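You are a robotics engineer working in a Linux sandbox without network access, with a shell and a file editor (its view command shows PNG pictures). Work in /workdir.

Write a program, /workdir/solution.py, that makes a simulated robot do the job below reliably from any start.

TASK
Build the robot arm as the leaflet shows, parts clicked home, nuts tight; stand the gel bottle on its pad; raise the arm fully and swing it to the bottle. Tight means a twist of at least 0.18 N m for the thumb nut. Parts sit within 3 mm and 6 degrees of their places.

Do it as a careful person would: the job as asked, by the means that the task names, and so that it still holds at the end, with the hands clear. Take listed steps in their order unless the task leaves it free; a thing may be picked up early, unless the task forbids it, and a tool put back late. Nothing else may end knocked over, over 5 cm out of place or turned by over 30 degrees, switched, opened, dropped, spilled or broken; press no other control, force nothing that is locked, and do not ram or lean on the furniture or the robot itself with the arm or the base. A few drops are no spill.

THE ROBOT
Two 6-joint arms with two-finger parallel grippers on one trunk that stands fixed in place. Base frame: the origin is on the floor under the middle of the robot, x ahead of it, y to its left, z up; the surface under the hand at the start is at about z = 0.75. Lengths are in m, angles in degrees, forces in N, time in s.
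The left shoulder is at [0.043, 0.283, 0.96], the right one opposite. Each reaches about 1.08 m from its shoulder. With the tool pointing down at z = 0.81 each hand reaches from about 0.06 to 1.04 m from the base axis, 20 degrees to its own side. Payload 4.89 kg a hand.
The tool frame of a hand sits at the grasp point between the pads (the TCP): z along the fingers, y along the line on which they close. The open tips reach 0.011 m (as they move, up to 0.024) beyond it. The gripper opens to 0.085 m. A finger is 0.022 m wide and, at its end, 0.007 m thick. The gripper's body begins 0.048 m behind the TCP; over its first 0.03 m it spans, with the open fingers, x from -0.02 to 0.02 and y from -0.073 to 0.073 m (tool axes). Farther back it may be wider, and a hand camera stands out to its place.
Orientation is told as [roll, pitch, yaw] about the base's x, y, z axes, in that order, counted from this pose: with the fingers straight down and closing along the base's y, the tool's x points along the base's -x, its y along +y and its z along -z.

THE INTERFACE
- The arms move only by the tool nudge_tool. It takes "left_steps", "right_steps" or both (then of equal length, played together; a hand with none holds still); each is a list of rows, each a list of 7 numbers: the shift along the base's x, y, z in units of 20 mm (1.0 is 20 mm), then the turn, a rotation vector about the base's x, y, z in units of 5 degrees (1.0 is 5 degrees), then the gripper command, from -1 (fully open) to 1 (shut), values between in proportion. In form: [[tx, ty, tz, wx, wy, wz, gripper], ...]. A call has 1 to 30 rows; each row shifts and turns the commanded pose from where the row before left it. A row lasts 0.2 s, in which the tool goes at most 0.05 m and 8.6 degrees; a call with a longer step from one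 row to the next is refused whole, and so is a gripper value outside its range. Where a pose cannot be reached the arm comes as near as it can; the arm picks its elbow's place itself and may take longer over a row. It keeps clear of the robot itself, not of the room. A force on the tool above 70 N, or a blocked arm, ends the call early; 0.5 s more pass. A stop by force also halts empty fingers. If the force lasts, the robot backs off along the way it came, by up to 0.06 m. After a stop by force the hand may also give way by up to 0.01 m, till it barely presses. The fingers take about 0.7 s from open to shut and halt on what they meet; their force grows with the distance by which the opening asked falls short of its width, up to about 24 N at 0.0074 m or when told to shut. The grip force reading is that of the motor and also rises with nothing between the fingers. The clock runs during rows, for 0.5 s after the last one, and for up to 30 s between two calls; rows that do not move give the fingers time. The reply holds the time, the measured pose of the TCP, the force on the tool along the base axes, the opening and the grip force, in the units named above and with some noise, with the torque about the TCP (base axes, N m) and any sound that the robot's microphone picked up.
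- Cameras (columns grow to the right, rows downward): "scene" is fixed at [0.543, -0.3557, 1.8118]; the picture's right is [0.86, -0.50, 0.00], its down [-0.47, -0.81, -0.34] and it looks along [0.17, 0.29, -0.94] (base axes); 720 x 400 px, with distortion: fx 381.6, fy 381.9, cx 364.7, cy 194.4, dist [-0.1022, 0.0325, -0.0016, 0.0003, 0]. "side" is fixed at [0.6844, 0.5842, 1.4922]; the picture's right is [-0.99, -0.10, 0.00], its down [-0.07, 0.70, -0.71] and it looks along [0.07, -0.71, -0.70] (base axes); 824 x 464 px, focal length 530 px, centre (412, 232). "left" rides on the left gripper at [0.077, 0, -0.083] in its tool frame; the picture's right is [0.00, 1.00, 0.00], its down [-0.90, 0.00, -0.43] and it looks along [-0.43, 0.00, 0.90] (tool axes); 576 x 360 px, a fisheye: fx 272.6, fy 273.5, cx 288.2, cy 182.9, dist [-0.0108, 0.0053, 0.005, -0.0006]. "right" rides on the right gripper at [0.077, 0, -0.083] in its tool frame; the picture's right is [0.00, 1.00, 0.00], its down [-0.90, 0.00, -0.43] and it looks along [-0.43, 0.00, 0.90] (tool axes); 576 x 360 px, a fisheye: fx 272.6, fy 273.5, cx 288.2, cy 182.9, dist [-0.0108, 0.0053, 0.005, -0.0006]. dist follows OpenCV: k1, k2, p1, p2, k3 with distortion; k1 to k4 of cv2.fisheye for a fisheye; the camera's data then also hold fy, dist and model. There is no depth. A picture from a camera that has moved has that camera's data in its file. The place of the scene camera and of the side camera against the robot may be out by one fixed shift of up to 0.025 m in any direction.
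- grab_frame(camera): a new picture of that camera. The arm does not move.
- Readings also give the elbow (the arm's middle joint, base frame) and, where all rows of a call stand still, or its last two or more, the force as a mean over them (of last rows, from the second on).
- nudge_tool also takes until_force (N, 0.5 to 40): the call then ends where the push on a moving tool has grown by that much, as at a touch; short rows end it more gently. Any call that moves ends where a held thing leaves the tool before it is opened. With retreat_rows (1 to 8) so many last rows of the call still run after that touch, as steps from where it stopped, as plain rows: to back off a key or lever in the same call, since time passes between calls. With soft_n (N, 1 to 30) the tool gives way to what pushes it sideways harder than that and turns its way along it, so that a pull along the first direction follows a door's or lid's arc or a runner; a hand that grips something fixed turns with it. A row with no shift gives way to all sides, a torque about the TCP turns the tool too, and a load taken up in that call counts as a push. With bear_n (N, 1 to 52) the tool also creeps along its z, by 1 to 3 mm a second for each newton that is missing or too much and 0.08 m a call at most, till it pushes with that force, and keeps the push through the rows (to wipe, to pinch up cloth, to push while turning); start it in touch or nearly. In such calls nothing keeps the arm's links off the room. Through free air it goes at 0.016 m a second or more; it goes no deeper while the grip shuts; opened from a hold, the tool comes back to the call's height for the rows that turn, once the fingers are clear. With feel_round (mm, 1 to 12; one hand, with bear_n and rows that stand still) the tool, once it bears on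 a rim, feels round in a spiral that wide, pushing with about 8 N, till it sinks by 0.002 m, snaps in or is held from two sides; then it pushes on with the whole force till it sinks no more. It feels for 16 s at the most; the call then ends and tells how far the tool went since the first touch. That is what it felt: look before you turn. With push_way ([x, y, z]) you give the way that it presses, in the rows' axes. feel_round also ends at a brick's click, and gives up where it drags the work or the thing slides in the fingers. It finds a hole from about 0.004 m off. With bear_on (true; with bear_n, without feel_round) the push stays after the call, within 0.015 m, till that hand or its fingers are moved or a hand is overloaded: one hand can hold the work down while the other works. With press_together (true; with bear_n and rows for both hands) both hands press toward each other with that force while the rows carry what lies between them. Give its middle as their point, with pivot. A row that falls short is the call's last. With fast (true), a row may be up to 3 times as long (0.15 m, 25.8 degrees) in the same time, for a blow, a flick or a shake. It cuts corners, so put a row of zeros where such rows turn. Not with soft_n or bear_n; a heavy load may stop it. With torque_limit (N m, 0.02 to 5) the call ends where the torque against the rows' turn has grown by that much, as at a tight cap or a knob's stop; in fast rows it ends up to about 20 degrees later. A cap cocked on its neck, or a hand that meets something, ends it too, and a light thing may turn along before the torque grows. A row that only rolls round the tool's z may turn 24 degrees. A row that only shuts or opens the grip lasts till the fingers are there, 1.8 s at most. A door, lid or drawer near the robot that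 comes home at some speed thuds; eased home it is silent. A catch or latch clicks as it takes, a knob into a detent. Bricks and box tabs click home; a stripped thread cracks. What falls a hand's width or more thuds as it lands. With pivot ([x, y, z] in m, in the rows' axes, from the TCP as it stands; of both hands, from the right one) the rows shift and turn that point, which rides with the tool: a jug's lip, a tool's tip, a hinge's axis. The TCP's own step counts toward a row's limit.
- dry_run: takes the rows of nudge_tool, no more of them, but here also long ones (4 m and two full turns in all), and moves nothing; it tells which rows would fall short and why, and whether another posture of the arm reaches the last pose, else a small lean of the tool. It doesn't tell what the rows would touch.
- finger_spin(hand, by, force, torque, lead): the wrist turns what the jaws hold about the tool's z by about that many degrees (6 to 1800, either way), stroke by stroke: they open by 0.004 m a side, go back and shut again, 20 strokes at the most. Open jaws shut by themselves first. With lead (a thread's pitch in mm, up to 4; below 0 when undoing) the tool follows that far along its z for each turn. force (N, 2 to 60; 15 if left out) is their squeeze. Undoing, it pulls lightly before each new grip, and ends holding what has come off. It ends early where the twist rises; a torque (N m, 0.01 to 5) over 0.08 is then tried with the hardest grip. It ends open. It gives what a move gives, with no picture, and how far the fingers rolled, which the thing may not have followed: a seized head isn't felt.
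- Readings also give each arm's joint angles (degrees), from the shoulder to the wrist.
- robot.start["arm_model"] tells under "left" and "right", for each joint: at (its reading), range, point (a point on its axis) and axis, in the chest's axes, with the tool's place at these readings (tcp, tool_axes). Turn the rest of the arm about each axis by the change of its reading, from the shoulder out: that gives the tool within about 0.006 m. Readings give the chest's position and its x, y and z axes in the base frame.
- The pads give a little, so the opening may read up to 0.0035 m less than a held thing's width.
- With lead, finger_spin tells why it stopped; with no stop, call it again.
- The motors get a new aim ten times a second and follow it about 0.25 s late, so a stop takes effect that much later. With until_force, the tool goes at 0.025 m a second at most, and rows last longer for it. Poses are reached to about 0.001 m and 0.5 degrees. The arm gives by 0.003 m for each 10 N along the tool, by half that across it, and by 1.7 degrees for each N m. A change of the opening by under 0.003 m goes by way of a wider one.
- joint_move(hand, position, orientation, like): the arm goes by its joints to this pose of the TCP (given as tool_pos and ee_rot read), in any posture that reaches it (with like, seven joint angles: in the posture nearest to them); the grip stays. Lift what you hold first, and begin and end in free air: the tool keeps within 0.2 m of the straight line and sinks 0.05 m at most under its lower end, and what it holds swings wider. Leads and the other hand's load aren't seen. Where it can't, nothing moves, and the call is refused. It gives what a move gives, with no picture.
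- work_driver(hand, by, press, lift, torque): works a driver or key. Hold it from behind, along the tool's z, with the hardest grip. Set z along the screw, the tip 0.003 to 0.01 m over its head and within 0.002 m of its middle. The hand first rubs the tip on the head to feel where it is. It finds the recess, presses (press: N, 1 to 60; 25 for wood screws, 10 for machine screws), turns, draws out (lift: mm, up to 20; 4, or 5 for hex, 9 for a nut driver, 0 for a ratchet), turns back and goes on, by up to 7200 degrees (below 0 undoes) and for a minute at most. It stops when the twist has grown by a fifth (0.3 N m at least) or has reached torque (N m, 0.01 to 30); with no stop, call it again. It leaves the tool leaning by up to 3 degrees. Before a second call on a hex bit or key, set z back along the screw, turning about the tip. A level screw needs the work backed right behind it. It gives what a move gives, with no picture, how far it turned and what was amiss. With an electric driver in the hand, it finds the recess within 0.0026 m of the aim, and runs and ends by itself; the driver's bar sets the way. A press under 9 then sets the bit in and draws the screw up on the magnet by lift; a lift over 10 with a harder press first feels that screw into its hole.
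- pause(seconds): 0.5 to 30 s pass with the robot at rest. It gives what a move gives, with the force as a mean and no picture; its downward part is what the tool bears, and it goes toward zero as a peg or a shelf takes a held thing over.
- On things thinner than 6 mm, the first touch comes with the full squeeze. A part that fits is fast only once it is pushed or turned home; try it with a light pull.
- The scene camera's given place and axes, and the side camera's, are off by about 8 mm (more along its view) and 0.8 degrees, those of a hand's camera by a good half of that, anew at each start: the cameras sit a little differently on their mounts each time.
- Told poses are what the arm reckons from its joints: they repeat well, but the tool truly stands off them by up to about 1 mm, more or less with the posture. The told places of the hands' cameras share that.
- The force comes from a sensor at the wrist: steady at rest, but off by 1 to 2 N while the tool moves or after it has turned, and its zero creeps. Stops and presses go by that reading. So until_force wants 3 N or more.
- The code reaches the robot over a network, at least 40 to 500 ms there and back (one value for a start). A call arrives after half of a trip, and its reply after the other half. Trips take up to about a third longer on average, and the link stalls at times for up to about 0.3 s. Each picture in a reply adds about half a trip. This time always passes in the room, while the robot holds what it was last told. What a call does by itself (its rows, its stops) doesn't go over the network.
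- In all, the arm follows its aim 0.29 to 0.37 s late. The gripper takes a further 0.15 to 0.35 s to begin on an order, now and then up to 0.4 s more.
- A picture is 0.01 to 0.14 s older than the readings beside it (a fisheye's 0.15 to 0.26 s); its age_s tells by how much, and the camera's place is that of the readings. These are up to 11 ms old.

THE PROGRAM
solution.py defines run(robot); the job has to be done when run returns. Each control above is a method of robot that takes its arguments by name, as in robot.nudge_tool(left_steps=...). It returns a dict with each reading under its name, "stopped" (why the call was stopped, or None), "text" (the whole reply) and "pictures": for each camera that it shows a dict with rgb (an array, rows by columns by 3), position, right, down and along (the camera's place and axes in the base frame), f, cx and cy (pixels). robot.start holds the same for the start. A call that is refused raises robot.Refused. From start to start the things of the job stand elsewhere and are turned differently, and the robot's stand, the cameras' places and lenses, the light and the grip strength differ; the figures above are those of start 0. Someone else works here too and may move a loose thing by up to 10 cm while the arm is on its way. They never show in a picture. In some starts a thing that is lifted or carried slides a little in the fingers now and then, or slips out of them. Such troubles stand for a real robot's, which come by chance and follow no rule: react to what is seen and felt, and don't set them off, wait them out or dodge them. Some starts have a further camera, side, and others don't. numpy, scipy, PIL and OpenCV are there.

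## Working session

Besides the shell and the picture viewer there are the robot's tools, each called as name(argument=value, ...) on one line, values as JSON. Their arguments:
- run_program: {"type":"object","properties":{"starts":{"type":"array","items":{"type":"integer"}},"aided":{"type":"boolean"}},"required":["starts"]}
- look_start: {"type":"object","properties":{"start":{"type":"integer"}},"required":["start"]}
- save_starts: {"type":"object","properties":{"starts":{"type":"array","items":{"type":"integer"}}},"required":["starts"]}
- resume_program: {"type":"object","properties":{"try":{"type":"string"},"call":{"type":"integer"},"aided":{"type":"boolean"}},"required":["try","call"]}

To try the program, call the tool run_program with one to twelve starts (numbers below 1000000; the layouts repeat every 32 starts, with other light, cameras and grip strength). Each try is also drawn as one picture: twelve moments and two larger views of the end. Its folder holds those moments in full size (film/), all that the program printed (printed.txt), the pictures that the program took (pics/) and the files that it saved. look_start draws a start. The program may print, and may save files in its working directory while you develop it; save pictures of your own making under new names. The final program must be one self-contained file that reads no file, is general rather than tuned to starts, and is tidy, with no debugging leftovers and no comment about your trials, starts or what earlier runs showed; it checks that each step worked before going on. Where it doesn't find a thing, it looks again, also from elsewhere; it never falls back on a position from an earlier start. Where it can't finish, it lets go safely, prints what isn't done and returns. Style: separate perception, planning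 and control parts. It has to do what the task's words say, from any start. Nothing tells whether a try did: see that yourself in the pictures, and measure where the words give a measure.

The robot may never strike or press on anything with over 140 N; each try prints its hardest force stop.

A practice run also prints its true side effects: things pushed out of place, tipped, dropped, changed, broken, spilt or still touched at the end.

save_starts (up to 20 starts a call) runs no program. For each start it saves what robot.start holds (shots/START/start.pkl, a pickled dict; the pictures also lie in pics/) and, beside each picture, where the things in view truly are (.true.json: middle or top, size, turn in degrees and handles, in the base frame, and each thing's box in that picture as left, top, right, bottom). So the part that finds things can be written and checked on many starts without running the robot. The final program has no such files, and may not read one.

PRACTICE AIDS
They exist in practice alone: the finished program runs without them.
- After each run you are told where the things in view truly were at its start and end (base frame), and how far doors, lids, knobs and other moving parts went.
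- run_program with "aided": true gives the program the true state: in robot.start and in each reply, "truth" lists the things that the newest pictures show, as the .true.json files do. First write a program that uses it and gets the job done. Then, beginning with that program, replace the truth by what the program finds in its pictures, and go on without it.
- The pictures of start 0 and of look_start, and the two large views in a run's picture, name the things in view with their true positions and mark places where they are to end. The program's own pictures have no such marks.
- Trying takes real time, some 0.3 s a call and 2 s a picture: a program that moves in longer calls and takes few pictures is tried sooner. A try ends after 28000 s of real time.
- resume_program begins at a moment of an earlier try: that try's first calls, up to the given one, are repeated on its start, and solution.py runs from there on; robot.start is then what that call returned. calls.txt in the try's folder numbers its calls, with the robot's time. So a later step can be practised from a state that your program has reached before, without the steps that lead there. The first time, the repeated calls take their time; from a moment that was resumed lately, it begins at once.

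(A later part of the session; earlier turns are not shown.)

```bash
cd /workdir; ls; ls src dev tmp; wc -l src/*.py dev/*.py
```

```text
dev
pics
runs
shots
solution.py
src
start0
tmp
dev:
__pycache__
ba.py
ba2.py
cam.py
collect.py
data.py
hand.py
kin.py
lib.py
mech.py
mont.py
ov.py

src:
10_geometry.py
20_models.py
25_kinds.py
30_camera.py
35_colour.py
40_edges.py
45_base.py
60_arm.py
70_control.py

tmp:
F.pkl
M008.pkl
a.png
b.png
base_fit.pkl
boot.pkl
boot.py
cal.pkl
cal.py
cal_007_right.npy
cams_007_right.pkl
cams_008_left.pkl
cams_008_right.pkl
col.pkl
col.py
l.txt
lay.py
lay2.py
leaf.py
m_scene0.png
m_scene1.png
m_side0.png
m_side1.png
mbase.py
mparts.py
ortho.py
pool.py
t.py
  217 src/10_geometry.py
  138 src/20_models.py
   91 src/25_kinds.py
   76 src/30_camera.py
  132 src/35_colour.py
  102 src/40_edges.py
   71 src/45_base.py
   78 src/60_arm.py
   55 src/70_control.py
   45 dev/ba.py
   27 dev/ba2.py
   53 dev/cam.py
   25 dev/collect.py
    8 dev/data.py
   47 dev/hand.py
   11 dev/kin.py
   60 dev/lib.py
   55 dev/mech.py
   16 dev/mont.py
   27 dev/ov.py
 1334 total
```

```bash
cd /workdir; cat src/10_geometry.py src/20_models.py src/25_kinds.py
```

```text
import functools
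import itertools
import time
from dataclasses import dataclass, field

import cv2
import numpy as np
from scipy import ndimage
from scipy.spatial.transform import Rotation

# --------------------------------------------------------------------------------------
# Geometry. Lengths are in mm, angles in degrees, poses are 4 x 4 matrices.
# --------------------------------------------------------------------------------------

X, Y, Z = np.eye(3)


def unit(v):
    v = np.asarray(v, float)
    return v / (np.linalg.norm(v, axis=-1, keepdims=True) + 1e-12)


def pose(rot=np.eye(3), at=(0, 0, 0)):
    T = np.eye(4)
    T[:3, :3], T[:3, 3] = rot, at
    return T


def shift(x, y=None, z=None):
    return pose(at=x if y is None else (x, y, z))


def turn(axis, degrees=1.0, about=(0, 0, 0)):
    rot = Rotation.from_rotvec(np.asarray(axis, float) * degrees, degrees=True).as_matrix()
    return pose(rot, about - rot @ np.asarray(about, float))


def nudged(T, steps, frame):
    """T after each of many steps: three shifts and three turns in the given frame."""
    moves = np.tile(np.eye(4), (len(steps), 1, 1))
    moves[:, :3, :3] = Rotation.from_rotvec(steps[:, 3:], degrees=True).as_matrix()
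    moves[:, :3, 3] = steps[:, :3]
    return frame @ moves @ (inv(frame) @ T)


def swivel(u, v):
    """The shortest turn that takes the direction u to v."""
    axis = np.cross(unit(u), unit(v))
    if np.linalg.norm(axis) < 1e-6:
        axis = np.cross(u, np.roll(u, 1) * [1, 2, 3])
    return turn(unit(axis), angle(u, v))


def inv(T):
    return pose(T[:3, :3].T, -T[:3, :3].T @ T[:3, 3])


def apply(T, points):
    return np.asarray(points, float) @ T[:3, :3].T + T[:3, 3]


def rotvec(T):
    return Rotation.from_matrix(T[:3, :3]).as_rotvec(degrees=True)


def angle(u, v):
    return float(np.degrees(np.arccos(np.clip(unit(u) @ unit(v), -1, 1))))


def heading(T):
    return float(np.degrees(np.arctan2(T[1, 0], T[0, 0])))


def twist(step):
    """The pose for three shifts and a rotation vector."""
    return shift(step[:3]) @ turn(step[3:])


def untwist(T):
    return np.r_[T[:3, 3], rotvec(T)]


def blend(A, B, share):
    """The pose that lies this share of the way from A to B."""
    rot = turn(rotvec(B @ inv(A)), share)[:3, :3] @ A[:3, :3]
    return pose(rot, A[:3, 3] + share * (B[:3, 3] - A[:3, 3]))


class Solid:
    """A convex prism: a counter-clockwise outline drawn out along z from low to high."""

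    def __init__(self, outline, low, high, paint, frame=np.eye(4), smooth=False, sharp=1.0):
        self.outline, self.low, self.high = np.asarray(outline, float), low, high
        self.paint, self.frame, self.smooth, self.sharp = paint, frame, smooth, sharp
        self.runs = np.roll(self.outline, -1, 0) - self.outline
        self.sides = unit(np.cross(np.c_[self.runs, np.zeros(len(self.runs))], Z))
        normals = np.vstack([self.sides, Z, -Z]) @ frame[:3, :3].T
        offsets = np.r_[np.sum(self.sides[:, :2] * self.outline, 1), high, -low]
        self.planes = np.c_[normals, offsets + normals @ frame[:3, 3]]
        self.corners = apply(frame, [[*p, z] for p in self.outline for z in (low, high)])

    def moved(self, T):
        return Solid(self.outline, self.low, self.high, self.paint, T @ self.frame,
                     self.smooth, self.sharp)

    def edges(self, spacing):
        """Rows of point, direction, the two faces' normals and whether the faces blend."""
        rows = []
        for i, (p, run, side) in enumerate(zip(self.outline, self.runs, self.sides)):
            along = unit([*run, 0])
            for s in _spread(np.linalg.norm(run), spacing, 0 if self.smooth else 1):
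                rows.append([*(p + along[:2] * s), self.high, *along, *side, *Z, 0])
                if self.high - self.low > 0.5:
                    rows.append([*(p + along[:2] * s), self.low, *along, *side, *-Z, 0])
            if self.high - self.low > 2.5:
                for s in _spread(self.high - self.low, spacing, 1):
                    rows.append([*p, self.low + s, *Z, *side, *self.sides[i - 1], self.smooth])
        rows = np.array(rows)
        rows[:, :12] = (rows[:, :12].reshape(-1, 3) @ self.frame[:3, :3].T).reshape(-1, 12)
        rows[:, :3] += self.frame[:3, 3]
        return rows

    def patches(self, spacing):
        """Rows of point, normal and area that tile the surface."""
        rows = []
        lengths = np.linalg.norm(self.runs, axis=1)
        ends = np.cumsum(lengths)
        heights = _spread(self.high - self.low, spacing)
        if self.smooth:
            walk = _spread(ends[-1], min(spacing, ends[-1] / 6))
            walk = [(s, ends[-1] / len(walk)) for s in walk]
        else:
            walk = [(end - s, length / len(_spread(length, spacing)))
                    for end, length in zip(ends, lengths) for s in _spread(length, spacing)]
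        for s, width in walk:
            i = np.searchsorted(ends, s)
            p = self.outline[i] + self.runs[i] * (1 - (ends[i] - s) / lengths[i])
            area = width * (self.high - self.low) / len(heights)
            rows += [[*p, self.low + h, *self.sides[i], area] for h in heights]
        low, high = self.outline.min(0), self.outline.max(0)
        grid = low + np.array(list(itertools.product(*[_spread(d, spacing) for d in high - low])))
        grid = grid[np.all(grid @ self.sides[:, :2].T
                           <= np.sum(self.sides[:, :2] * self.outline, 1) + 1e-6, 1)]
        area = cv2.contourArea(self.outline.astype(np.float32)) / max(len(grid), 1)
        rows += [[*p, z, *n, area] for p in grid for z, n in ((self.high, Z), (self.low, -Z))]
        rows = np.array(rows)
        rows[:, :3] = apply(self.frame, rows[:, :3])
        rows[:, 3:6] = rows[:, 3:6] @ self.frame[:3, :3].T
        return rows


def _spread(length, spacing, margin=0.0):
    margin = min(margin, length / 4)
    count = max(1, round((length - 2 * margin) / spacing))
    return margin + (np.arange(count) + 0.5) * (length - 2 * margin) / count


def box(xs, ys, zs, paint, **more):
    (x0, x1), (y0, y1), (z0, z1) = [(-s / 2, s / 2) if np.isscalar(s) else sorted(s)
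                                    for s in (xs, ys, zs)]
    return Solid([(x0, y0), (x1, y0), (x1, y1), (x0, y1)], z0, z1, paint, **more)


def rod(centre, diameter, zs, paint, **more):
    count = 12 if diameter < 8 else 24 if diameter < 40 else 64
    a = (np.arange(count) + 0.5) * 2 * np.pi / count
    outline = np.asarray(centre) + diameter / 2 * np.c_[np.cos(a), np.sin(a)]
    return Solid(outline, min(zs), max(zs), paint, smooth=True, **more)


class Shape:
    """A rigid thing made of solids."""

    def __init__(self, solids, edge_spacing=2.0, patch_spacing=4.0):
        self.solids = solids
        self.edge_spacing, self.patch_spacing = edge_spacing, patch_spacing
        self.planes = np.vstack([s.planes for s in solids]).astype(np.float32)
        self.firsts = np.cumsum([0] + [len(s.planes) for s in solids[:-1]])
        self.corners = np.vstack([s.corners for s in solids])
        self.low, self.high = self.corners.min(0), self.corners.max(0)
        self.middle = (self.low + self.high) / 2
        self.radius = np.linalg.norm(self.corners - self.middle, axis=1).max()
        self._edges = self._patches = None

    @property
    def edges(self):
        """As Solid.edges, with the solid's sharpness in a further column."""
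        if self._edges is None:
            rows = [np.pad(s.edges(self.edge_spacing), ((0, 0), (0, 1)), constant_values=s.sharp)
                    for s in self.solids if s.sharp]
            rows = np.vstack(rows)
            self._edges = rows[self.distance(rows[:, :3]) > -0.3]
        return self._edges

    @property
    def patches(self):
        """As Solid.patches, the bare ones alone, with the solid's number in a further column."""
        if self._patches is None:
            rows = np.vstack([np.pad(s.patches(self.patch_spacing), ((0, 0), (0, 1)),
                                     constant_values=i) for i, s in enumerate(self.solids)])
            self._patches = rows[self.distance(rows[:, :3] + 0.03 * rows[:, 3:6]) > 0]
        return self._patches

    def distance(self, points):
        """How far points lie outside (near corners a little less); negative inside."""
        heights = self.planes[:, :3] @ np.asarray(points, np.float32).T - self.planes[:, 3:]
        return np.maximum.reduceat(heights, self.firsts).min(0)

    def hides(self, points, eye, grown=-0.15):
        """Which points have this shape, grown by so much, between them and the eye."""
        start = (self.planes[:, :3] @ eye - self.planes[:, 3] - grown).astype(np.float32)[:, None]
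        rate = self.planes[:, :3] @ (points - eye).T.astype(np.float32)
        rate[np.abs(rate) < 1e-6] = 1e-6
        at = -start / rate
        enters = np.maximum.reduceat(np.where(rate < 0, at, 0), self.firsts)
        leaves = np.minimum.reduceat(np.where(rate > 0, at, 1), self.firsts)
        return np.any(np.maximum(enters, 0) < np.minimum(leaves, 1), 0)


# --------------------------------------------------------------------------------------
# What is known beforehand: the kit's shapes, the leaflet's places and the gripper.
# A part's frame lies under its middle and is parallel to the base's once it is fitted.
# --------------------------------------------------------------------------------------

TABLE = 750.0
BOARD_TOP = 10.0
PLATE_TOP = 12.0
TURNTABLE_TOP = 22.0
ARM_TOP = 68.0
FOREARM_TOP = ARM_TOP + 12
BLOCK_TOP = FOREARM_TOP + 13
PIVOT = np.array([-100.0, 37.0, 60.0])
PAD = np.array([128.3, -64.5, PLATE_TOP])
STUDS, STUD_TOP = (-44.0, 8.0), 91.5
RAISED, SWUNG = 25.0, 24.0

# A paint is a list of shades: weight, then mean and spread of the logarithmic colour
# (brightness, red over green, green over blue).
PAINTS = dict(
    cream=[(1, (5.0, 0.045, 0.075), (0.3, 0.04, 0.045))],
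    plate=[(1, (4.19, -0.06, -0.1), (0.2, 0.035, 0.035))],
    mat=[(1, (4.55, -0.05, -0.085), (0.2, 0.035, 0.035))],
    wood=[(1, (4.6, 0.28, 0.42), (0.3, 0.06, 0.14))],
    teal=[(1, (4.1, -0.48, -0.1), (0.38, 0.17, 0.05))],
    letters=[(1, (5.0, -0.05, 0.01), (0.25, 0.08, 0.05)),
             (0.2, (4.3, -0.35, -0.08), (0.3, 0.15, 0.05))],
    orange=[(1, (4.27, 0.6, 0.38), (0.3, 0.1, 0.14))],
    red=[(1, (4.25, 0.85, -0.02), (0.3, 0.28, 0.12))],
    blue=[(1, (4.5, -0.38, -0.39), (0.27, 0.14, 0.07))],
    brass=[(1, (4.25, 0.26, 0.9), (0.45, 0.1, 0.25))],
    black=[(1, (3.7, 0.01, -0.04), (0.35, 0.06, 0.06))],
    steel=[(1, (4.35, 0.03, 0.0), (0.4, 0.07, 0.07))],
    navy=[(1, (4.1, 0.09, -0.38), (0.33, 0.08, 0.14))],
    gel=[(1, (4.64, 0.0, 0.13), (0.22, 0.08, 0.1))])
GROUND_PAINTS = {"plate", "mat", "wood"}

ALONG_X = turn(Y, 90)
ALONG_Y = turn(X, 90)


def _plate_solids():
    solids = [box(338.5, 188.5, (0, PLATE_TOP), "plate", sharp=0.15),
              rod(PAD[:2], 56.7, (PLATE_TOP, PLATE_TOP + 0.1), "orange"),
              rod(PAD[:2], 48.5, (PLATE_TOP, PLATE_TOP + 0.2), "cream"),
              Solid([(34, -8.4), (37.1, -24.6), (50.3, -14.1)], 12, 12.1, "cream"),
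              box((71.2, 84.8), (18.5, 55.5), (PLATE_TOP, 67.5), "teal"),
              box((71.2, 84.8), (18.5, 21.2), (67.5, 72), "teal", sharp=0.5),
              box((71.2, 84.8), (52.8, 55.5), (67.5, 72), "teal", sharp=0.5)]
    for cell in (-117, -43):
        for x in (cell - 22, cell + 22):
            xs = (x - 2.8, x + 2.8)
            solids += [box(xs, (-74.6, -55.4), (PLATE_TOP, 15.5), None, sharp=0.5),
                       box(xs, (-77.2, -74.6), (PLATE_TOP, 25), None, sharp=0.5),
                       box(xs, (-55.4, -52.8), (PLATE_TOP, 25), None, sharp=0.5)]
        for x, paint in ((cell - 34.5, None), (cell + 34.7, "red")):
            solids.append(box((x - 1.1, x + 1.1), (-70.8, -59.2), (PLATE_TOP, 27), paint))
    return solids


def _turntable_solids():
    cheek = [(-26, 21), (26, 21), (18, 64), (14, 72), (8, 76), (-8, 76), (-14, 72), (-18, 64)]
    across = shift(*PIVOT[:2], 0) @ ALONG_Y
    solids = [rod(PIVOT[:2], 111.5, (PLATE_TOP, 21.2), "teal")]
    for s in (-1, 1):
        solids += [Solid(cheek, *sorted((s * 16.8, s * 22.4)), "teal", across, sharp=0.4),
                   rod((0, PIVOT[2]), 15.7, (s * 22.4, s * 24.6), None, frame=across),
                   rod((PIVOT[0] + 9 * s, 77.5), 5.2, (21.2, 29), "cream")]
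    return solids


def _upper_arm_solids():
    y = PIVOT[1]
    solids = [box((-155.3, 21.5), (y - 15.8, y + 15.8), (53, ARM_TOP - 0.4), "cream")]
    solids += [rod((x, y), 5, (ARM_TOP - 0.4, 75.5), "cream", sharp=0.3) for x in (-148.5, -134.5)]
    solids += [rod((x, y), 5.5, (ARM_TOP - 0.4, STUD_TOP), None) for x in STUDS]
    solids += [box((-73.9, 16.5), (57.8, 62.2), (s * 15.7, s * 15.9), "orange",
                   frame=shift(0, y, 0) @ ALONG_Y) for s in (-1, 1)]
    return solids


def _board_solids():
    solids = [box(560, 300, (0, BOARD_TOP), "mat")]
    solids += [box((x - 5, x + 5), (-125, -85), (BOARD_TOP, 17), "wood") for x in (112, 232)]
    solids += [box((x - 4, x + 4), (y - 2, y + 2), (BOARD_TOP, 15), "wood")
               for x in (-247, -203, -157, -113) for y in (-114.5, -95.5)]
    return solids


PLATE, TURNTABLE, UPPER_ARM = _plate_solids(), _turntable_solids(), _upper_arm_solids()
BASE = Shape(PLATE + TURNTABLE + UPPER_ARM, 3.0, 12.0)
BOARD = Shape(_board_solids(), 8.0, 25.0)


def swing_pose(swung):
    return turn(Z, -swung, PIVOT)


def arm_pose(raised, swung):
    return swing_pose(swung) @ turn(Y, -raised, PIVOT)


def tip_reach(gap):
    """How far the fingertips stand out beyond the TCP at this opening."""
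    return np.sqrt(57.5 ** 2 - (gap / 2 - 5.5) ** 2) - 33


@functools.lru_cache(None)
def gripper_shape(gap):
    """The hand in its tool frame. The first two solids are the pads."""
    half, tip = gap / 2 + 0.35, tip_reach(gap) - 0.2
    sideways = pose(np.array([Y, Z, X]).T)

    def bar(start, end, width, depth):
        run = unit(np.subtract(end, start)) * width / 2
        side = np.array([-run[1], run[0]])
        ends = [start - side - run / 2, end - side + run / 2, end + run,
                end + side + run / 2, start + side - run / 2]
        return Solid(ends, -depth / 2, depth / 2, None, sideways, sharp=0)

    crank = np.radians(39 - 46 * gap / 85)
    knee = np.array([30.6 + 31.7 * np.cos(crank), -83.5 + 31.7 * np.sin(crank)])
    joint, knuckle = np.array([half + 7, tip - 44]), np.array([half + 25.5, tip - 50])
    pad = [(-11, 37.5), (-11, 3), (-8, 0), (8, 0), (11, 3), (11, 37.5)]
    finger = [Solid(pad, half, half + 6.6, None, shift(0, 0, tip) @ turn(X, -90)),
              box(14, (half + 6.6, half + 13), (tip - 38, tip - 6.5), None, sharp=0),
              bar(np.array([13.2, -77.5]), joint, 13, 35), bar(joint, knuckle, 13, 22),
              bar(knee, knuckle, 13, 28), bar(np.array([30.6, -83.5]), knee, 14, 14)]
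    solids = [s.moved(turn(Z, a)) for s in finger for a in (0, 180)]
    palm = [(-40, -85), (40, -85), (40, -75), (21, -44), (-21, -44), (-40, -75)]
    solids += [Solid(palm, -16, 16, None, sideways, sharp=0),
               rod((0, 0), 78, (-150, -80), None, sharp=0)]
    return Shape(solids)


HAND_CAMERA = pose(np.array([Y, [-0.902, 0, -0.4317], [-0.4317, 0, 0.902]]).T, (77, 0, -83))


def _sockets(xs, z=0.0, diameter=5.5):
    return [rod((x, 0), diameter, (z - 0.05, z + 0.05), None, sharp=2) for x in xs]


def _cell_solids():
    axis = shift(0, 0, 9) @ ALONG_X
    return [rod((0, 0), 18, (-31.8, 20.2), "blue", frame=axis),
            rod((0, 0), 18, (20.2, 31.8), "red", frame=axis)]


def _cover_solids():
    return [box(154.5, 32, (0, 26.7), "teal"), box(116, 22, (26.7, 26.8), "letters", sharp=0),
            box(150, 27, (-0.1, 0), "teal", sharp=0.7)]


def _motor_solids(size, paint, can, height, sockets):
    return [box(*size[:2], (0, size[2]), paint),
            rod((0, 0), can, (size[2], height - 4), "steel"),
            rod((0, 0), can - 1.2, (height - 4, height - 2), "black"),
            rod((0, 0), can / 3, (height - 2, height), "steel", sharp=0.3),
            *_sockets((-sockets, sockets))]


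def _block_solids():
    solids = [box(27.8, 57.6, (0, 12.8), "orange"), rod((0, 0), 13.6, (12.8, 16.3), "steel")]
    return solids + _sockets((-7, 7)) + [rod((x, y), 5, (12.8, 20.8), "orange", sharp=0.3)
                                         for x in (-7, 7) for y in (-22.5, 22.5)]


def _jaw_solids():
    return [box((-34.8, -7), 13, (0, 12.9), "cream"), box((-7, 17), 9.4, (0.5, 12.6), "cream"),
            box((17, 34.8), 11, (1, 12), "black"), *_sockets((-28, -14))]


def _forearm_solids():
    solids = [box(164.6, 27.8, (0, 11.5), "teal")]
    solids += _sockets((-66.5, -14.5)) + _sockets((-66.5, -14.5), 11.5)
    return solids + [rod((x, 0), 5, (11.5, 19.8), "teal", sharp=0.7)
                     for x in (18.5, 32.5, 60.5, 74.5)]


def _nut_solids():
    return [rod((0, 0), 24.5, (4.8, 13.8), "black"), rod((0, 0), 13, (0, 4.8), "black", sharp=0.3),
            *(rod((0, 0), 5.4, (z - 0.05, z + 0.05), None, sharp=0.5) for z in (0, 13.8))]


def _bottle_solids():
    a = (np.arange(32) + 0.5) * np.pi / 16
    ring = np.c_[np.cos(a), np.sin(a)]
    oval = np.sign(ring) * np.abs(ring) ** 0.8 * (18.7, 12.4)
    return [rod((0, 0), 23, (76, 102), "navy"), Solid(oval, 0, 70, "gel", smooth=True)]


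@dataclass(eq=False)
class Kind:
    """A kind of loose part. Its first solid has the paint by which it is sought.

    downs: the directions in its frame that can face the ground, the proper one first.
    axis: for a round part, the axis about which it may be turned at will.
    """
    name: str
    shape: Shape
    downs: list
    axis: np.ndarray = None

    def rest(self, down):
        """The pose in which it lies that way on z = 0 with its middle over the origin."""
        T = swivel(down, -Z)
        middle = apply(T, self.shape.middle)
        return shift(-middle[0], -middle[1], -apply(T, self.shape.corners)[:, 2].min()) @ T


def _shape(solids):
    return Shape(solids, 1.5, 6.0)


CELL = Kind("cell", _shape(_cell_solids()), [-Z, X, -X], X)
COVER = Kind("battery cover", _shape(_cover_solids()), [-Z, Y, X, Z])
WEIGHT = Kind("counterweight", _shape([box(25.6, 29.6, (0, 17.8), "brass"), *_sockets((-7, 7))]),
              [-Z, Y, X, Z])
SHOULDER = Kind("shoulder motor", _shape(_motor_solids((35.7, 25.6, 44.2), "orange", 22, 75, 9)),
                [-Z, Y, X])
FOREARM = Kind("forearm", _shape(_forearm_solids()), [-Z, Y, -Y, Z])
NUT = Kind("thumb nut", _shape(_nut_solids()), [-Z, X, Z], Z)
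BLOCK = Kind("gripper block", _shape(_block_solids()), [-Z, Y, X, Z])
WRIST = Kind("wrist motor", _shape(_motor_solids((28, 22, 15.5), "cream", 15.7, 38, 7)),
             [-Z, Y, X])
JAW = Kind("jaw", _shape(_jaw_solids()), [-Z, Y, -Y, Z])
BOTTLE = Kind("gel bottle", _shape(_bottle_solids()), [-Z, Y])
```

```bash
cd /workdir; cat src/30_camera.py src/35_colour.py src/40_edges.py src/45_base.py
```

```text
# --------------------------------------------------------------------------------------
# Perception: pictures
# --------------------------------------------------------------------------------------

@dataclass
class Camera:
    """How a camera differs from its description: its seat on the mount and its colour cast."""
    mount: np.ndarray = field(default_factory=lambda: np.eye(4))
    cast: np.ndarray = field(default_factory=lambda: np.zeros(3))
    cast_doubt: tuple = (0.15, 0.06, 0.06)


class View:
    """One picture of a hand's camera, whose frame has x right, y down and z along."""

    def __init__(self, picture, camera, tool, gap):
        u, _, vt = np.linalg.svd(np.array([picture[k] for k in ("right", "down", "along")]).T)
        self.told = pose(u @ vt, np.asarray(picture["position"]) * 1000)
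        self.camera, self.tool, self.gripper = camera, tool, gripper_shape(round(gap, 1))
        self.focal = np.array([picture["f"], picture["fy"]])
        self.centre = np.array([picture["cx"], picture["cy"]])
        self.dist = [float(k) for k in picture["dist"]]
        self.rgb = np.asarray(picture["rgb"])
        self.tone = cv2.GaussianBlur(np.sqrt(self.rgb.astype(np.float32) + 8) * 16, (0, 0), 0.6)
        self.remount()

    def remount(self):
        self.pose = self.told @ self.camera.mount

    @property
    def eye(self):
        return self.pose[:3, 3]

    def project(self, points):
        local = (points - self.eye.astype(points.dtype)) @ self.pose[:3, :3].astype(points.dtype)
        x, y, z = local[..., 0], local[..., 1], local[..., 2]
        r = np.sqrt(x * x + y * y) + 1e-9
        t = np.minimum(np.arctan2(r, z), 1.5)
        s, k = t * t, self.dist
        gain = t * (1 + s * (k[0] + s * (k[1] + s * (k[2] + s * k[3])))) / r
        (fx, fy), (cx, cy) = self.focal.tolist(), self.centre.tolist()
        return np.stack([x * gain * fx + cx, y * gain * fy + cy], -1)

    def within(self, pixels, margin=3):
        height, width = self.rgb.shape[:2]
        u, v = pixels[..., 0], pixels[..., 1]
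        radius = np.hypot(u - self.centre[0], v - self.centre[1])
        return (v > margin) & (v < height - 1 - margin) & (radius < width / 2 - margin)

    def sees(self, points, screens=()):
        """Which points are in the picture and behind neither the gripper nor the screens."""
        seen = self.within(self.project(points))
        for shape, T, grown in [(self.gripper, self.tool, 0.5), *screens]:
            back = inv(T)
            ahead, eye = apply(back, points[seen]), apply(back, self.eye)
            rays = unit(ahead - eye)
            near = np.linalg.norm(np.cross(shape.middle - eye, rays), axis=1) < shape.radius + 2
            if near.any():
                seen[np.flatnonzero(seen)[near]] = ~shape.hides(ahead[near], eye, grown)
        return seen

    def silhouette(self, solids, T, border=1):
        mask = np.zeros(self.rgb.shape[:2], np.uint8)
        for solid in solids:
            pixels = self.project(apply(T, solid.corners))
            cv2.fillConvexPoly(mask, cv2.convexHull(np.round(pixels).astype(np.int32)), 1)
        return cv2.dilate(mask, np.ones((2 * border + 1,) * 2, np.uint8)) > 0


def sample(image, pixels):
    """The image's values at a two-dimensional array of pixel places."""
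    pixels = np.asarray(pixels, np.float32)
    return cv2.remap(image, pixels[..., 0], pixels[..., 1], cv2.INTER_LINEAR,
                     borderMode=cv2.BORDER_CONSTANT)


# --------------------------------------------------------------------------------------
# Perception: finding shapes by their paints
# --------------------------------------------------------------------------------------

def log_colour(rgb):
    logs = np.log(cv2.GaussianBlur(rgb.astype(np.float32), (0, 0), 0.7) + 6)
    return logs @ np.array([[1 / 3, 1, 0], [1 / 3, -1, 1], [1 / 3, 0, -1]], np.float32)


class Evidence:
    """How much each pixel of a view speaks for each paint; naught where it is accounted for."""

    def __init__(self, view, known=()):
        self.view = view
        self.colour = log_colour(view.rgb) - view.camera.cast.astype(np.float32)
        grid = np.indices(view.rgb.shape[:2]).transpose(1, 2, 0)[..., ::-1]
        self.open = view.within(grid) & ~view.silhouette(view.gripper.solids, view.tool, 3)
        widths, counts = np.array([0.12, 0.04, 0.04]), (32, 72, 64)
        bins = np.clip((self.colour - (2, -1.3, -0.9)) / widths, 0, np.subtract(counts, 1))
        bins = np.ravel_multi_index(tuple(bins.astype(int).transpose(2, 0, 1)), counts)
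        share = np.bincount(bins[self.open], minlength=np.prod(counts)) / self.open.sum()
        density = ndimage.gaussian_filter(share.reshape(counts), 0.8) / widths.prod()
        self._usual = np.log(density.astype(np.float32).ravel() + 0.05)[bins]
        self._odds = {}
        for shape, T in known:
            self.account_for(shape, T)

    def odds(self, paint):
        if paint not in self._odds:
            density = 1e-6
            for weight, mean, spread in PAINTS[paint]:
                spread = np.hypot(spread, self.view.camera.cast_doubt).astype(np.float32)
                distance = np.square(self.colour - np.float32(mean)) @ spread ** -2
                density = density + np.exp(-0.5 * distance) * (weight / spread.prod() / 15.7)
            usual = 0.5 if paint in GROUND_PAINTS else self._usual
            self._odds[paint] = np.clip(np.log(density) - usual, -2, 2.5)
        return self._odds[paint]

    def account_for(self, shape, T):
        """Takes out the pixels that show this thing, unless it serves as the ground."""
        for paint in {s.paint for s in shape.solids} - GROUND_PAINTS:
            mask = self.view.silhouette([s for s in shape.solids if s.paint == paint], T, 2)
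            if paint and mask.any():
                matching = (self.odds(paint) > -1).astype(np.uint8)
                mask &= cv2.dilate(matching, np.ones((5, 5), np.uint8)) > 0
            self.open &= ~mask

    def map(self, paint):
        return self.odds(paint) * self.open


class Matcher:
    """Scores poses of a shape by how well its paints agree with the pictures."""

    def __init__(self, shape, evidences):
        self.shape, self.evidences = shape, evidences
        paints = np.array([str(s.paint) for s in shape.solids])[shape.patches[:, 7].astype(int)]
        self.groups = [(shape.patches[paints == paint].astype(np.float32),
                        [e.map(paint) for e in evidences])
                       for paint in sorted(set(paints) - {"None"})]

    def scores(self, poses):
        """The log odds of each pose, summed over the area that faces the cameras."""
        poses = np.asarray(poses, np.float32)
        back, at = poses[:, :3, :3].transpose(0, 2, 1), poses[:, None, :3, 3]
        total = np.zeros(len(poses))
        for patches, maps in self.groups:
            points = patches[:, :3] @ back + at
            for evidence, odds in zip(self.evidences, maps):
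                eye = np.einsum("nij,nj->ni", back, evidence.view.eye - at[:, 0])
                facing = np.maximum(unit(eye - self.shape.middle) @ patches[:, 3:6].T, 0)
                total += (sample(odds, evidence.view.project(points)) * facing) @ patches[:, 6]
        return total

    def agreement(self, T):
        """The mean log odds over what is in view, and the share of the shape that this is."""
        seen = whole = 1e-6
        for patches, _ in self.groups:
            for evidence in self.evidences:
                to_eye = unit(apply(inv(T), evidence.view.eye) - self.shape.middle)
                area = np.maximum(patches[:, 3:6] @ to_eye, 0) * patches[:, 6]
                pixels = evidence.view.project(apply(T, patches[None, :, :3]))
                seen += area @ sample(evidence.open.astype(np.float32), pixels)[0]
                whole += area.sum()
        return self.scores([T])[0] / max(seen, 0.2 * whole), seen / whole

    def climb(self, T, spread, rounds=6, count=48, axes=np.eye(4)):
        """The best pose near T, by random steps that narrow down."""
        random = np.random.default_rng(0)
        spread = np.array(spread, float)
        for _ in range(rounds):
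            frame = pose(axes[:3, :3], apply(T, self.shape.middle))
            steps = random.normal(size=(count // 2, 6)) * spread
            steps = np.vstack([steps, -steps, np.zeros(6)])
            best = steps[np.argsort(-self.scores(nudged(T, steps, frame)))[:count // 6]]
            T = nudged(T, best.mean(0, keepdims=True), frame)[0]
            spread = 0.4 * spread + 0.6 * np.sqrt(best.var(0) + 0.3 * best.mean(0) ** 2)
        return T

    def best_heading(self, T, about, reach):
        """T, turned about an upright axis and shifted by up to reach to where it scores best."""
        ring = [(0, 0)] + [(r * np.cos(a), r * np.sin(a)) for r in (reach / 2, reach)
                           for a in np.arange(6) * np.pi / 3 + r]
        steps = np.array([(x, y, 0, 0, 0, a) for x, y in ring for a in range(0, 360, 12)], float)
        poses = nudged(T, steps, shift(about))
        return poses[np.argmax(self.scores(poses))]


def blobs(paint, evidences, region, heights, size, count):
    """The places in the region (x and y bounds) where the views agree most on this paint."""
    cell = 4.0
    xs, ys = (np.arange(*bounds, cell, dtype=np.float32) for bounds in region)
    maps = [np.dstack([e.map(paint), e.open]).astype(np.float32) for e in evidences]
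    layers = []
    for z in heights:
        points = np.dstack([*np.meshgrid(xs, ys), np.full((len(ys), len(xs)), z, np.float32)])
        odds, seen = sum(sample(m, e.view.project(points))
                         for m, e in zip(maps, evidences)).transpose(2, 0, 1)
        layers.append(cv2.GaussianBlur(odds / (seen + 0.5), (0, 0), size / cell))
    score, level = np.max(layers, 0), np.argmax(layers, 0)
    peaks = (score == ndimage.maximum_filter(score, int(4 * size / cell) | 1)) & (score > 0.1)
    peaks = sorted(np.argwhere(peaks).tolist(), key=lambda p: -score[p[0], p[1]])[:count]
    return [np.array([xs[j], ys[i], heights[level[i, j]]], float) for i, j in peaks]


def best_for(evidences, point, count):
    """The evidences whose views show the point unhidden, the nearest first."""
    point = np.asarray(point, float)
    showing = [e for e in evidences if e.view.sees(point[None])[0]]
    return sorted(showing, key=lambda e: np.linalg.norm(e.view.eye - point))[:count]


# --------------------------------------------------------------------------------------
# Perception: fitting shapes to the edges in pictures
# --------------------------------------------------------------------------------------

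class Outline:
    """The edge points of a posed shape that one view shows, with the contrast across each."""

    STEP = 0.5

    def __init__(self, shape, T, view, reach, screens=()):
        self.view = view
        rows = shape.edges
        to_eye = unit(apply(inv(T), view.eye) - rows[:, :3])
        first, second = np.sum(rows[:, 6:9] * to_eye, 1), np.sum(rows[:, 9:12] * to_eye, 1)
        rim = (first > 0) != (second > 0)
        crease = (first > 0) & (second > 0) & (rows[:, 12] == 0)
        keep = (rim | crease) & (np.abs(np.sum(rows[:, 3:6] * to_eye, 1)) < 0.94)
        keep[keep] = view.sees(apply(T, rows[keep, :3]), [(shape, T, -0.15), *screens])
        self.index = np.flatnonzero(keep)
        rows = rows[keep]
        self.points = rows[:, :3]
        self.trust = np.where(rim[keep], 1.0, 0.35) * rows[:, 13]
        self.pixels = view.project(apply(T, self.points))
        along = view.project(apply(T, self.points + 0.1 * rows[:, 3:6])) - self.pixels
        self.trust *= np.minimum(1, np.linalg.norm(along, axis=1) * shape.edge_spacing * 4)
        along = unit(along)
        self.across = along[:, ::-1] * [1, -1]
        count = int(np.ceil(reach / self.STEP))
        self.offsets = np.arange(-count, count + 1) * self.STEP
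        self.peaks = np.zeros((len(rows), len(self.offsets)))
        self.places = self.peaks + self.offsets
        if len(rows):
            self._find_peaks(along, count)

    def _find_peaks(self, along, count):
        steps = np.arange(-count - 2, count + 3) * self.STEP
        line = self.pixels[:, None] + steps[:, None] * self.across[:, None]
        tone = sum(sample(self.view.tone, line + s * along[:, None]) for s in (-1, 0, 1)) / 3
        slope = tone[:, 2:] - tone[:, :-2]
        grey = slope.mean(2)
        slope = np.sqrt(grey ** 2 + 2 * np.sum((slope - grey[..., None]) ** 2, 2))
        before, here, after = slope[:, :-2], slope[:, 1:-1], slope[:, 2:]
        self.peaks = np.where((here >= before) & (here > after), here, 0)
        bend = np.minimum(before - 2 * here + after, -1e-6)
        self.places = self.offsets + self.STEP * np.clip((before - after) / (2 * bend), -1, 1)

    def offset(self, T, points=None):
        """How far across its edge each point has moved when the shape has the pose T."""
        pixels = self.view.project(apply(T, self.points if points is None else points))
        return np.sum((pixels - self.pixels) * self.across, 1)

    def match(self, T, slack):
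        """Each point's way to its likeliest edge (pixels) and the weight that this deserves."""
        gaps = self.places - self.offset(T)[:, None]
        strength = self.peaks ** 2 / (self.peaks ** 2 + 36) * (self.peaks + 10) ** 0.5
        best = np.argmax(strength * np.exp(-0.5 * (gaps / (1.5 * slack)) ** 2), 1)
        rows = np.arange(len(best))
        gap, peak = gaps[rows, best], self.peaks[rows, best]
        return gap, self.trust * peak ** 2 / (peak ** 2 + 36) / (1 + (gap / slack) ** 2) ** 2

    def rates(self, T, frame):
        """How the offsets change when the shape shifts and turns in the given frame."""
        world = apply(T, self.points)
        pixels = self.view.project(world)
        slope = np.stack([np.sum((self.view.project(world + 0.01 * axis) - pixels)
                                 * self.across, 1) for axis in frame[:3, :3].T], 1) / 0.01
        return np.c_[slope, np.radians(np.cross(apply(inv(frame), world), slope))]


@dataclass
class Fit:
    pose: np.ndarray
    support: float
    spread: np.ndarray


def fit_edges(shape, T, views, freedom, reach=4.0, screens=(), axes=None, prior=None):
    """Moves the shape onto the edges in the views.

    freedom: how far the pose may stray from the prior (T itself if none is given), as three
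    shifts and three turns along the axes (the world's if none are given), about the middle.
    """
    prior = T if prior is None else prior
    frame = pose(np.eye(3) if axes is None else axes[:3, :3], apply(prior, shape.middle))
    stiffness = np.diag(1 / np.asarray(freedom, float) ** 2)
    for slacks in ((reach / 2, reach / 2, reach / 3, reach / 4), (1.0, 0.8, 0.7, 0.6, 0.6)):
        outlines = [Outline(shape, T, v, 2 * slacks[0] + 1, screens) for v in views]
        rates = [o.rates(T, frame) for o in outlines]
        for slack in slacks:
            normal = stiffness.copy()
            pull = -stiffness @ untwist(inv(frame) @ T @ inv(prior) @ frame)
            for outline, rate in zip(outlines, rates):
                gap, weight = outline.match(T, slack)
                weight = weight / (4 * slack ** 2)
                normal += rate.T @ (rate * weight[:, None])
                pull += rate.T @ (weight * gap)
            T = frame @ twist(np.linalg.solve(normal, pull)) @ inv(frame) @ T
    found = sum(o.match(T, 1.2)[1].sum() for o in outlines)
    wanted = sum(o.trust.sum() for o in outlines)
    return Fit(T, found / (wanted + 5), np.sqrt(np.diag(np.linalg.inv(normal))))


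# --------------------------------------------------------------------------------------
# Perception: the base, the board and the cameras' mounts
# --------------------------------------------------------------------------------------

WORKSPACE = ((380.0, 1120.0), (-780.0, 480.0))


def find_base(views):
    """The base's rough pose, or None."""
    evidences = [Evidence(v) for v in views]
    found = []
    for blob in blobs("teal", evidences, WORKSPACE, [TABLE + 35], 15, 6):
        matcher = Matcher(BASE, best_for(evidences, blob, 5))
        T = shift(blob[0] - PIVOT[0], blob[1] - PIVOT[1], TABLE + BOARD_TOP)
        T = matcher.climb(matcher.best_heading(T, blob, 40), [10, 10, 0, 0, 0, 4])
        found.append(T)
    matcher = Matcher(BASE, evidences)
    T = matcher.climb(found[np.argmax(matcher.scores(found))], [4, 4, 0, 0, 0, 2]) if found else None
    return T if found and matcher.agreement(T)[0] > 0.4 else None


def calibrate(camera, views, base):
    """Fits the camera's mount and cast to the base and the finger pads; returns the base's fit."""
    doubt = np.array([5, 5, 8, 0.5, 0.5, 0.5, 6, 6, 0.7, 0.1, 0.1, 3])
    first = base
    for slack in (8, 8, 6, 5, 4, 3, 2.5, 2, 1.5, 1, 0.8, 0.6, 0.6):
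        normal = np.diag(doubt ** -2.0)
        pull = -normal @ np.r_[untwist(camera.mount), untwist(inv(first) @ base)]
        for view in views:
            pads = Shape(view.gripper.solids[:2], 1.0)
            for shape, T in [(BASE, base)] + [(pads, view.tool)] * (slack < 3):
                outline = Outline(shape, T, view, 2 * slack + 1)
                gap, weight = outline.match(T, slack)
                rate = np.c_[-outline.rates(T, view.pose), outline.rates(T, T) * (shape is BASE)]
                weight = weight / (4 * slack ** 2)
                normal += rate.T @ (rate * weight[:, None])
                pull += rate.T @ (weight * gap)
        step = np.linalg.solve(normal, pull)
        camera.mount, base = camera.mount @ twist(step[:6]), base @ twist(step[6:])
        for view in views:
            view.remount()
    camera.cast = np.mean([_cast(views, base, paint) for paint in ("plate", "cream")], 0)
    camera.cast_doubt = (0, 0, 0)
    return fit_edges(BASE, base, views, [1, 1, 0.5, 0.05, 0.05, 0.3], 2)


def _cast(views, base, paint):
    """By how much the base's upper faces of this paint look other than expected."""
    solids = [i for i, s in enumerate(BASE.solids) if s.paint == paint]
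    patches = BASE.patches[np.isin(BASE.patches[:, 7], solids) & (BASE.patches[:, 5] > 0.9)]
    points = apply(base, patches[:, :3])
    colours = [sample(log_colour(v.rgb), v.project(points)[None])[0][v.sees(points, [(BASE, base, -0.15)])]
               for v in views]
    return np.median(np.vstack(colours), 0) - PAINTS[paint][0][1] - [0.2 * (paint == "cream"), 0, 0]


def find_board(evidences, base):
    """The pose of the board on which the base stands."""
    matcher = Matcher(BOARD, evidences)
    hidden = [e.view.silhouette(PLATE[:1], base) for e in evidences]
    for _, maps in matcher.groups:
        for odds, mask in zip(maps, hidden):
            odds[mask] = 2
    T = matcher.best_heading(shift(*base[:2, 3], TABLE), base[:3, 3], 130)
    T = matcher.climb(matcher.climb(T, [30, 30, 0, 0, 0, 5], 8), [8, 8, 0, 0, 0, 2])
    views, screens = [e.view for e in evidences], [(BASE, base, 0)]
    fits = [fit_edges(BOARD, T @ turn(Z, a), views, [5, 5, 0.1, 0.01, 0.01, 2], 8, screens)
            for a in (0, 180)]
    return max(fits, key=lambda fit: fit.support).pose
```

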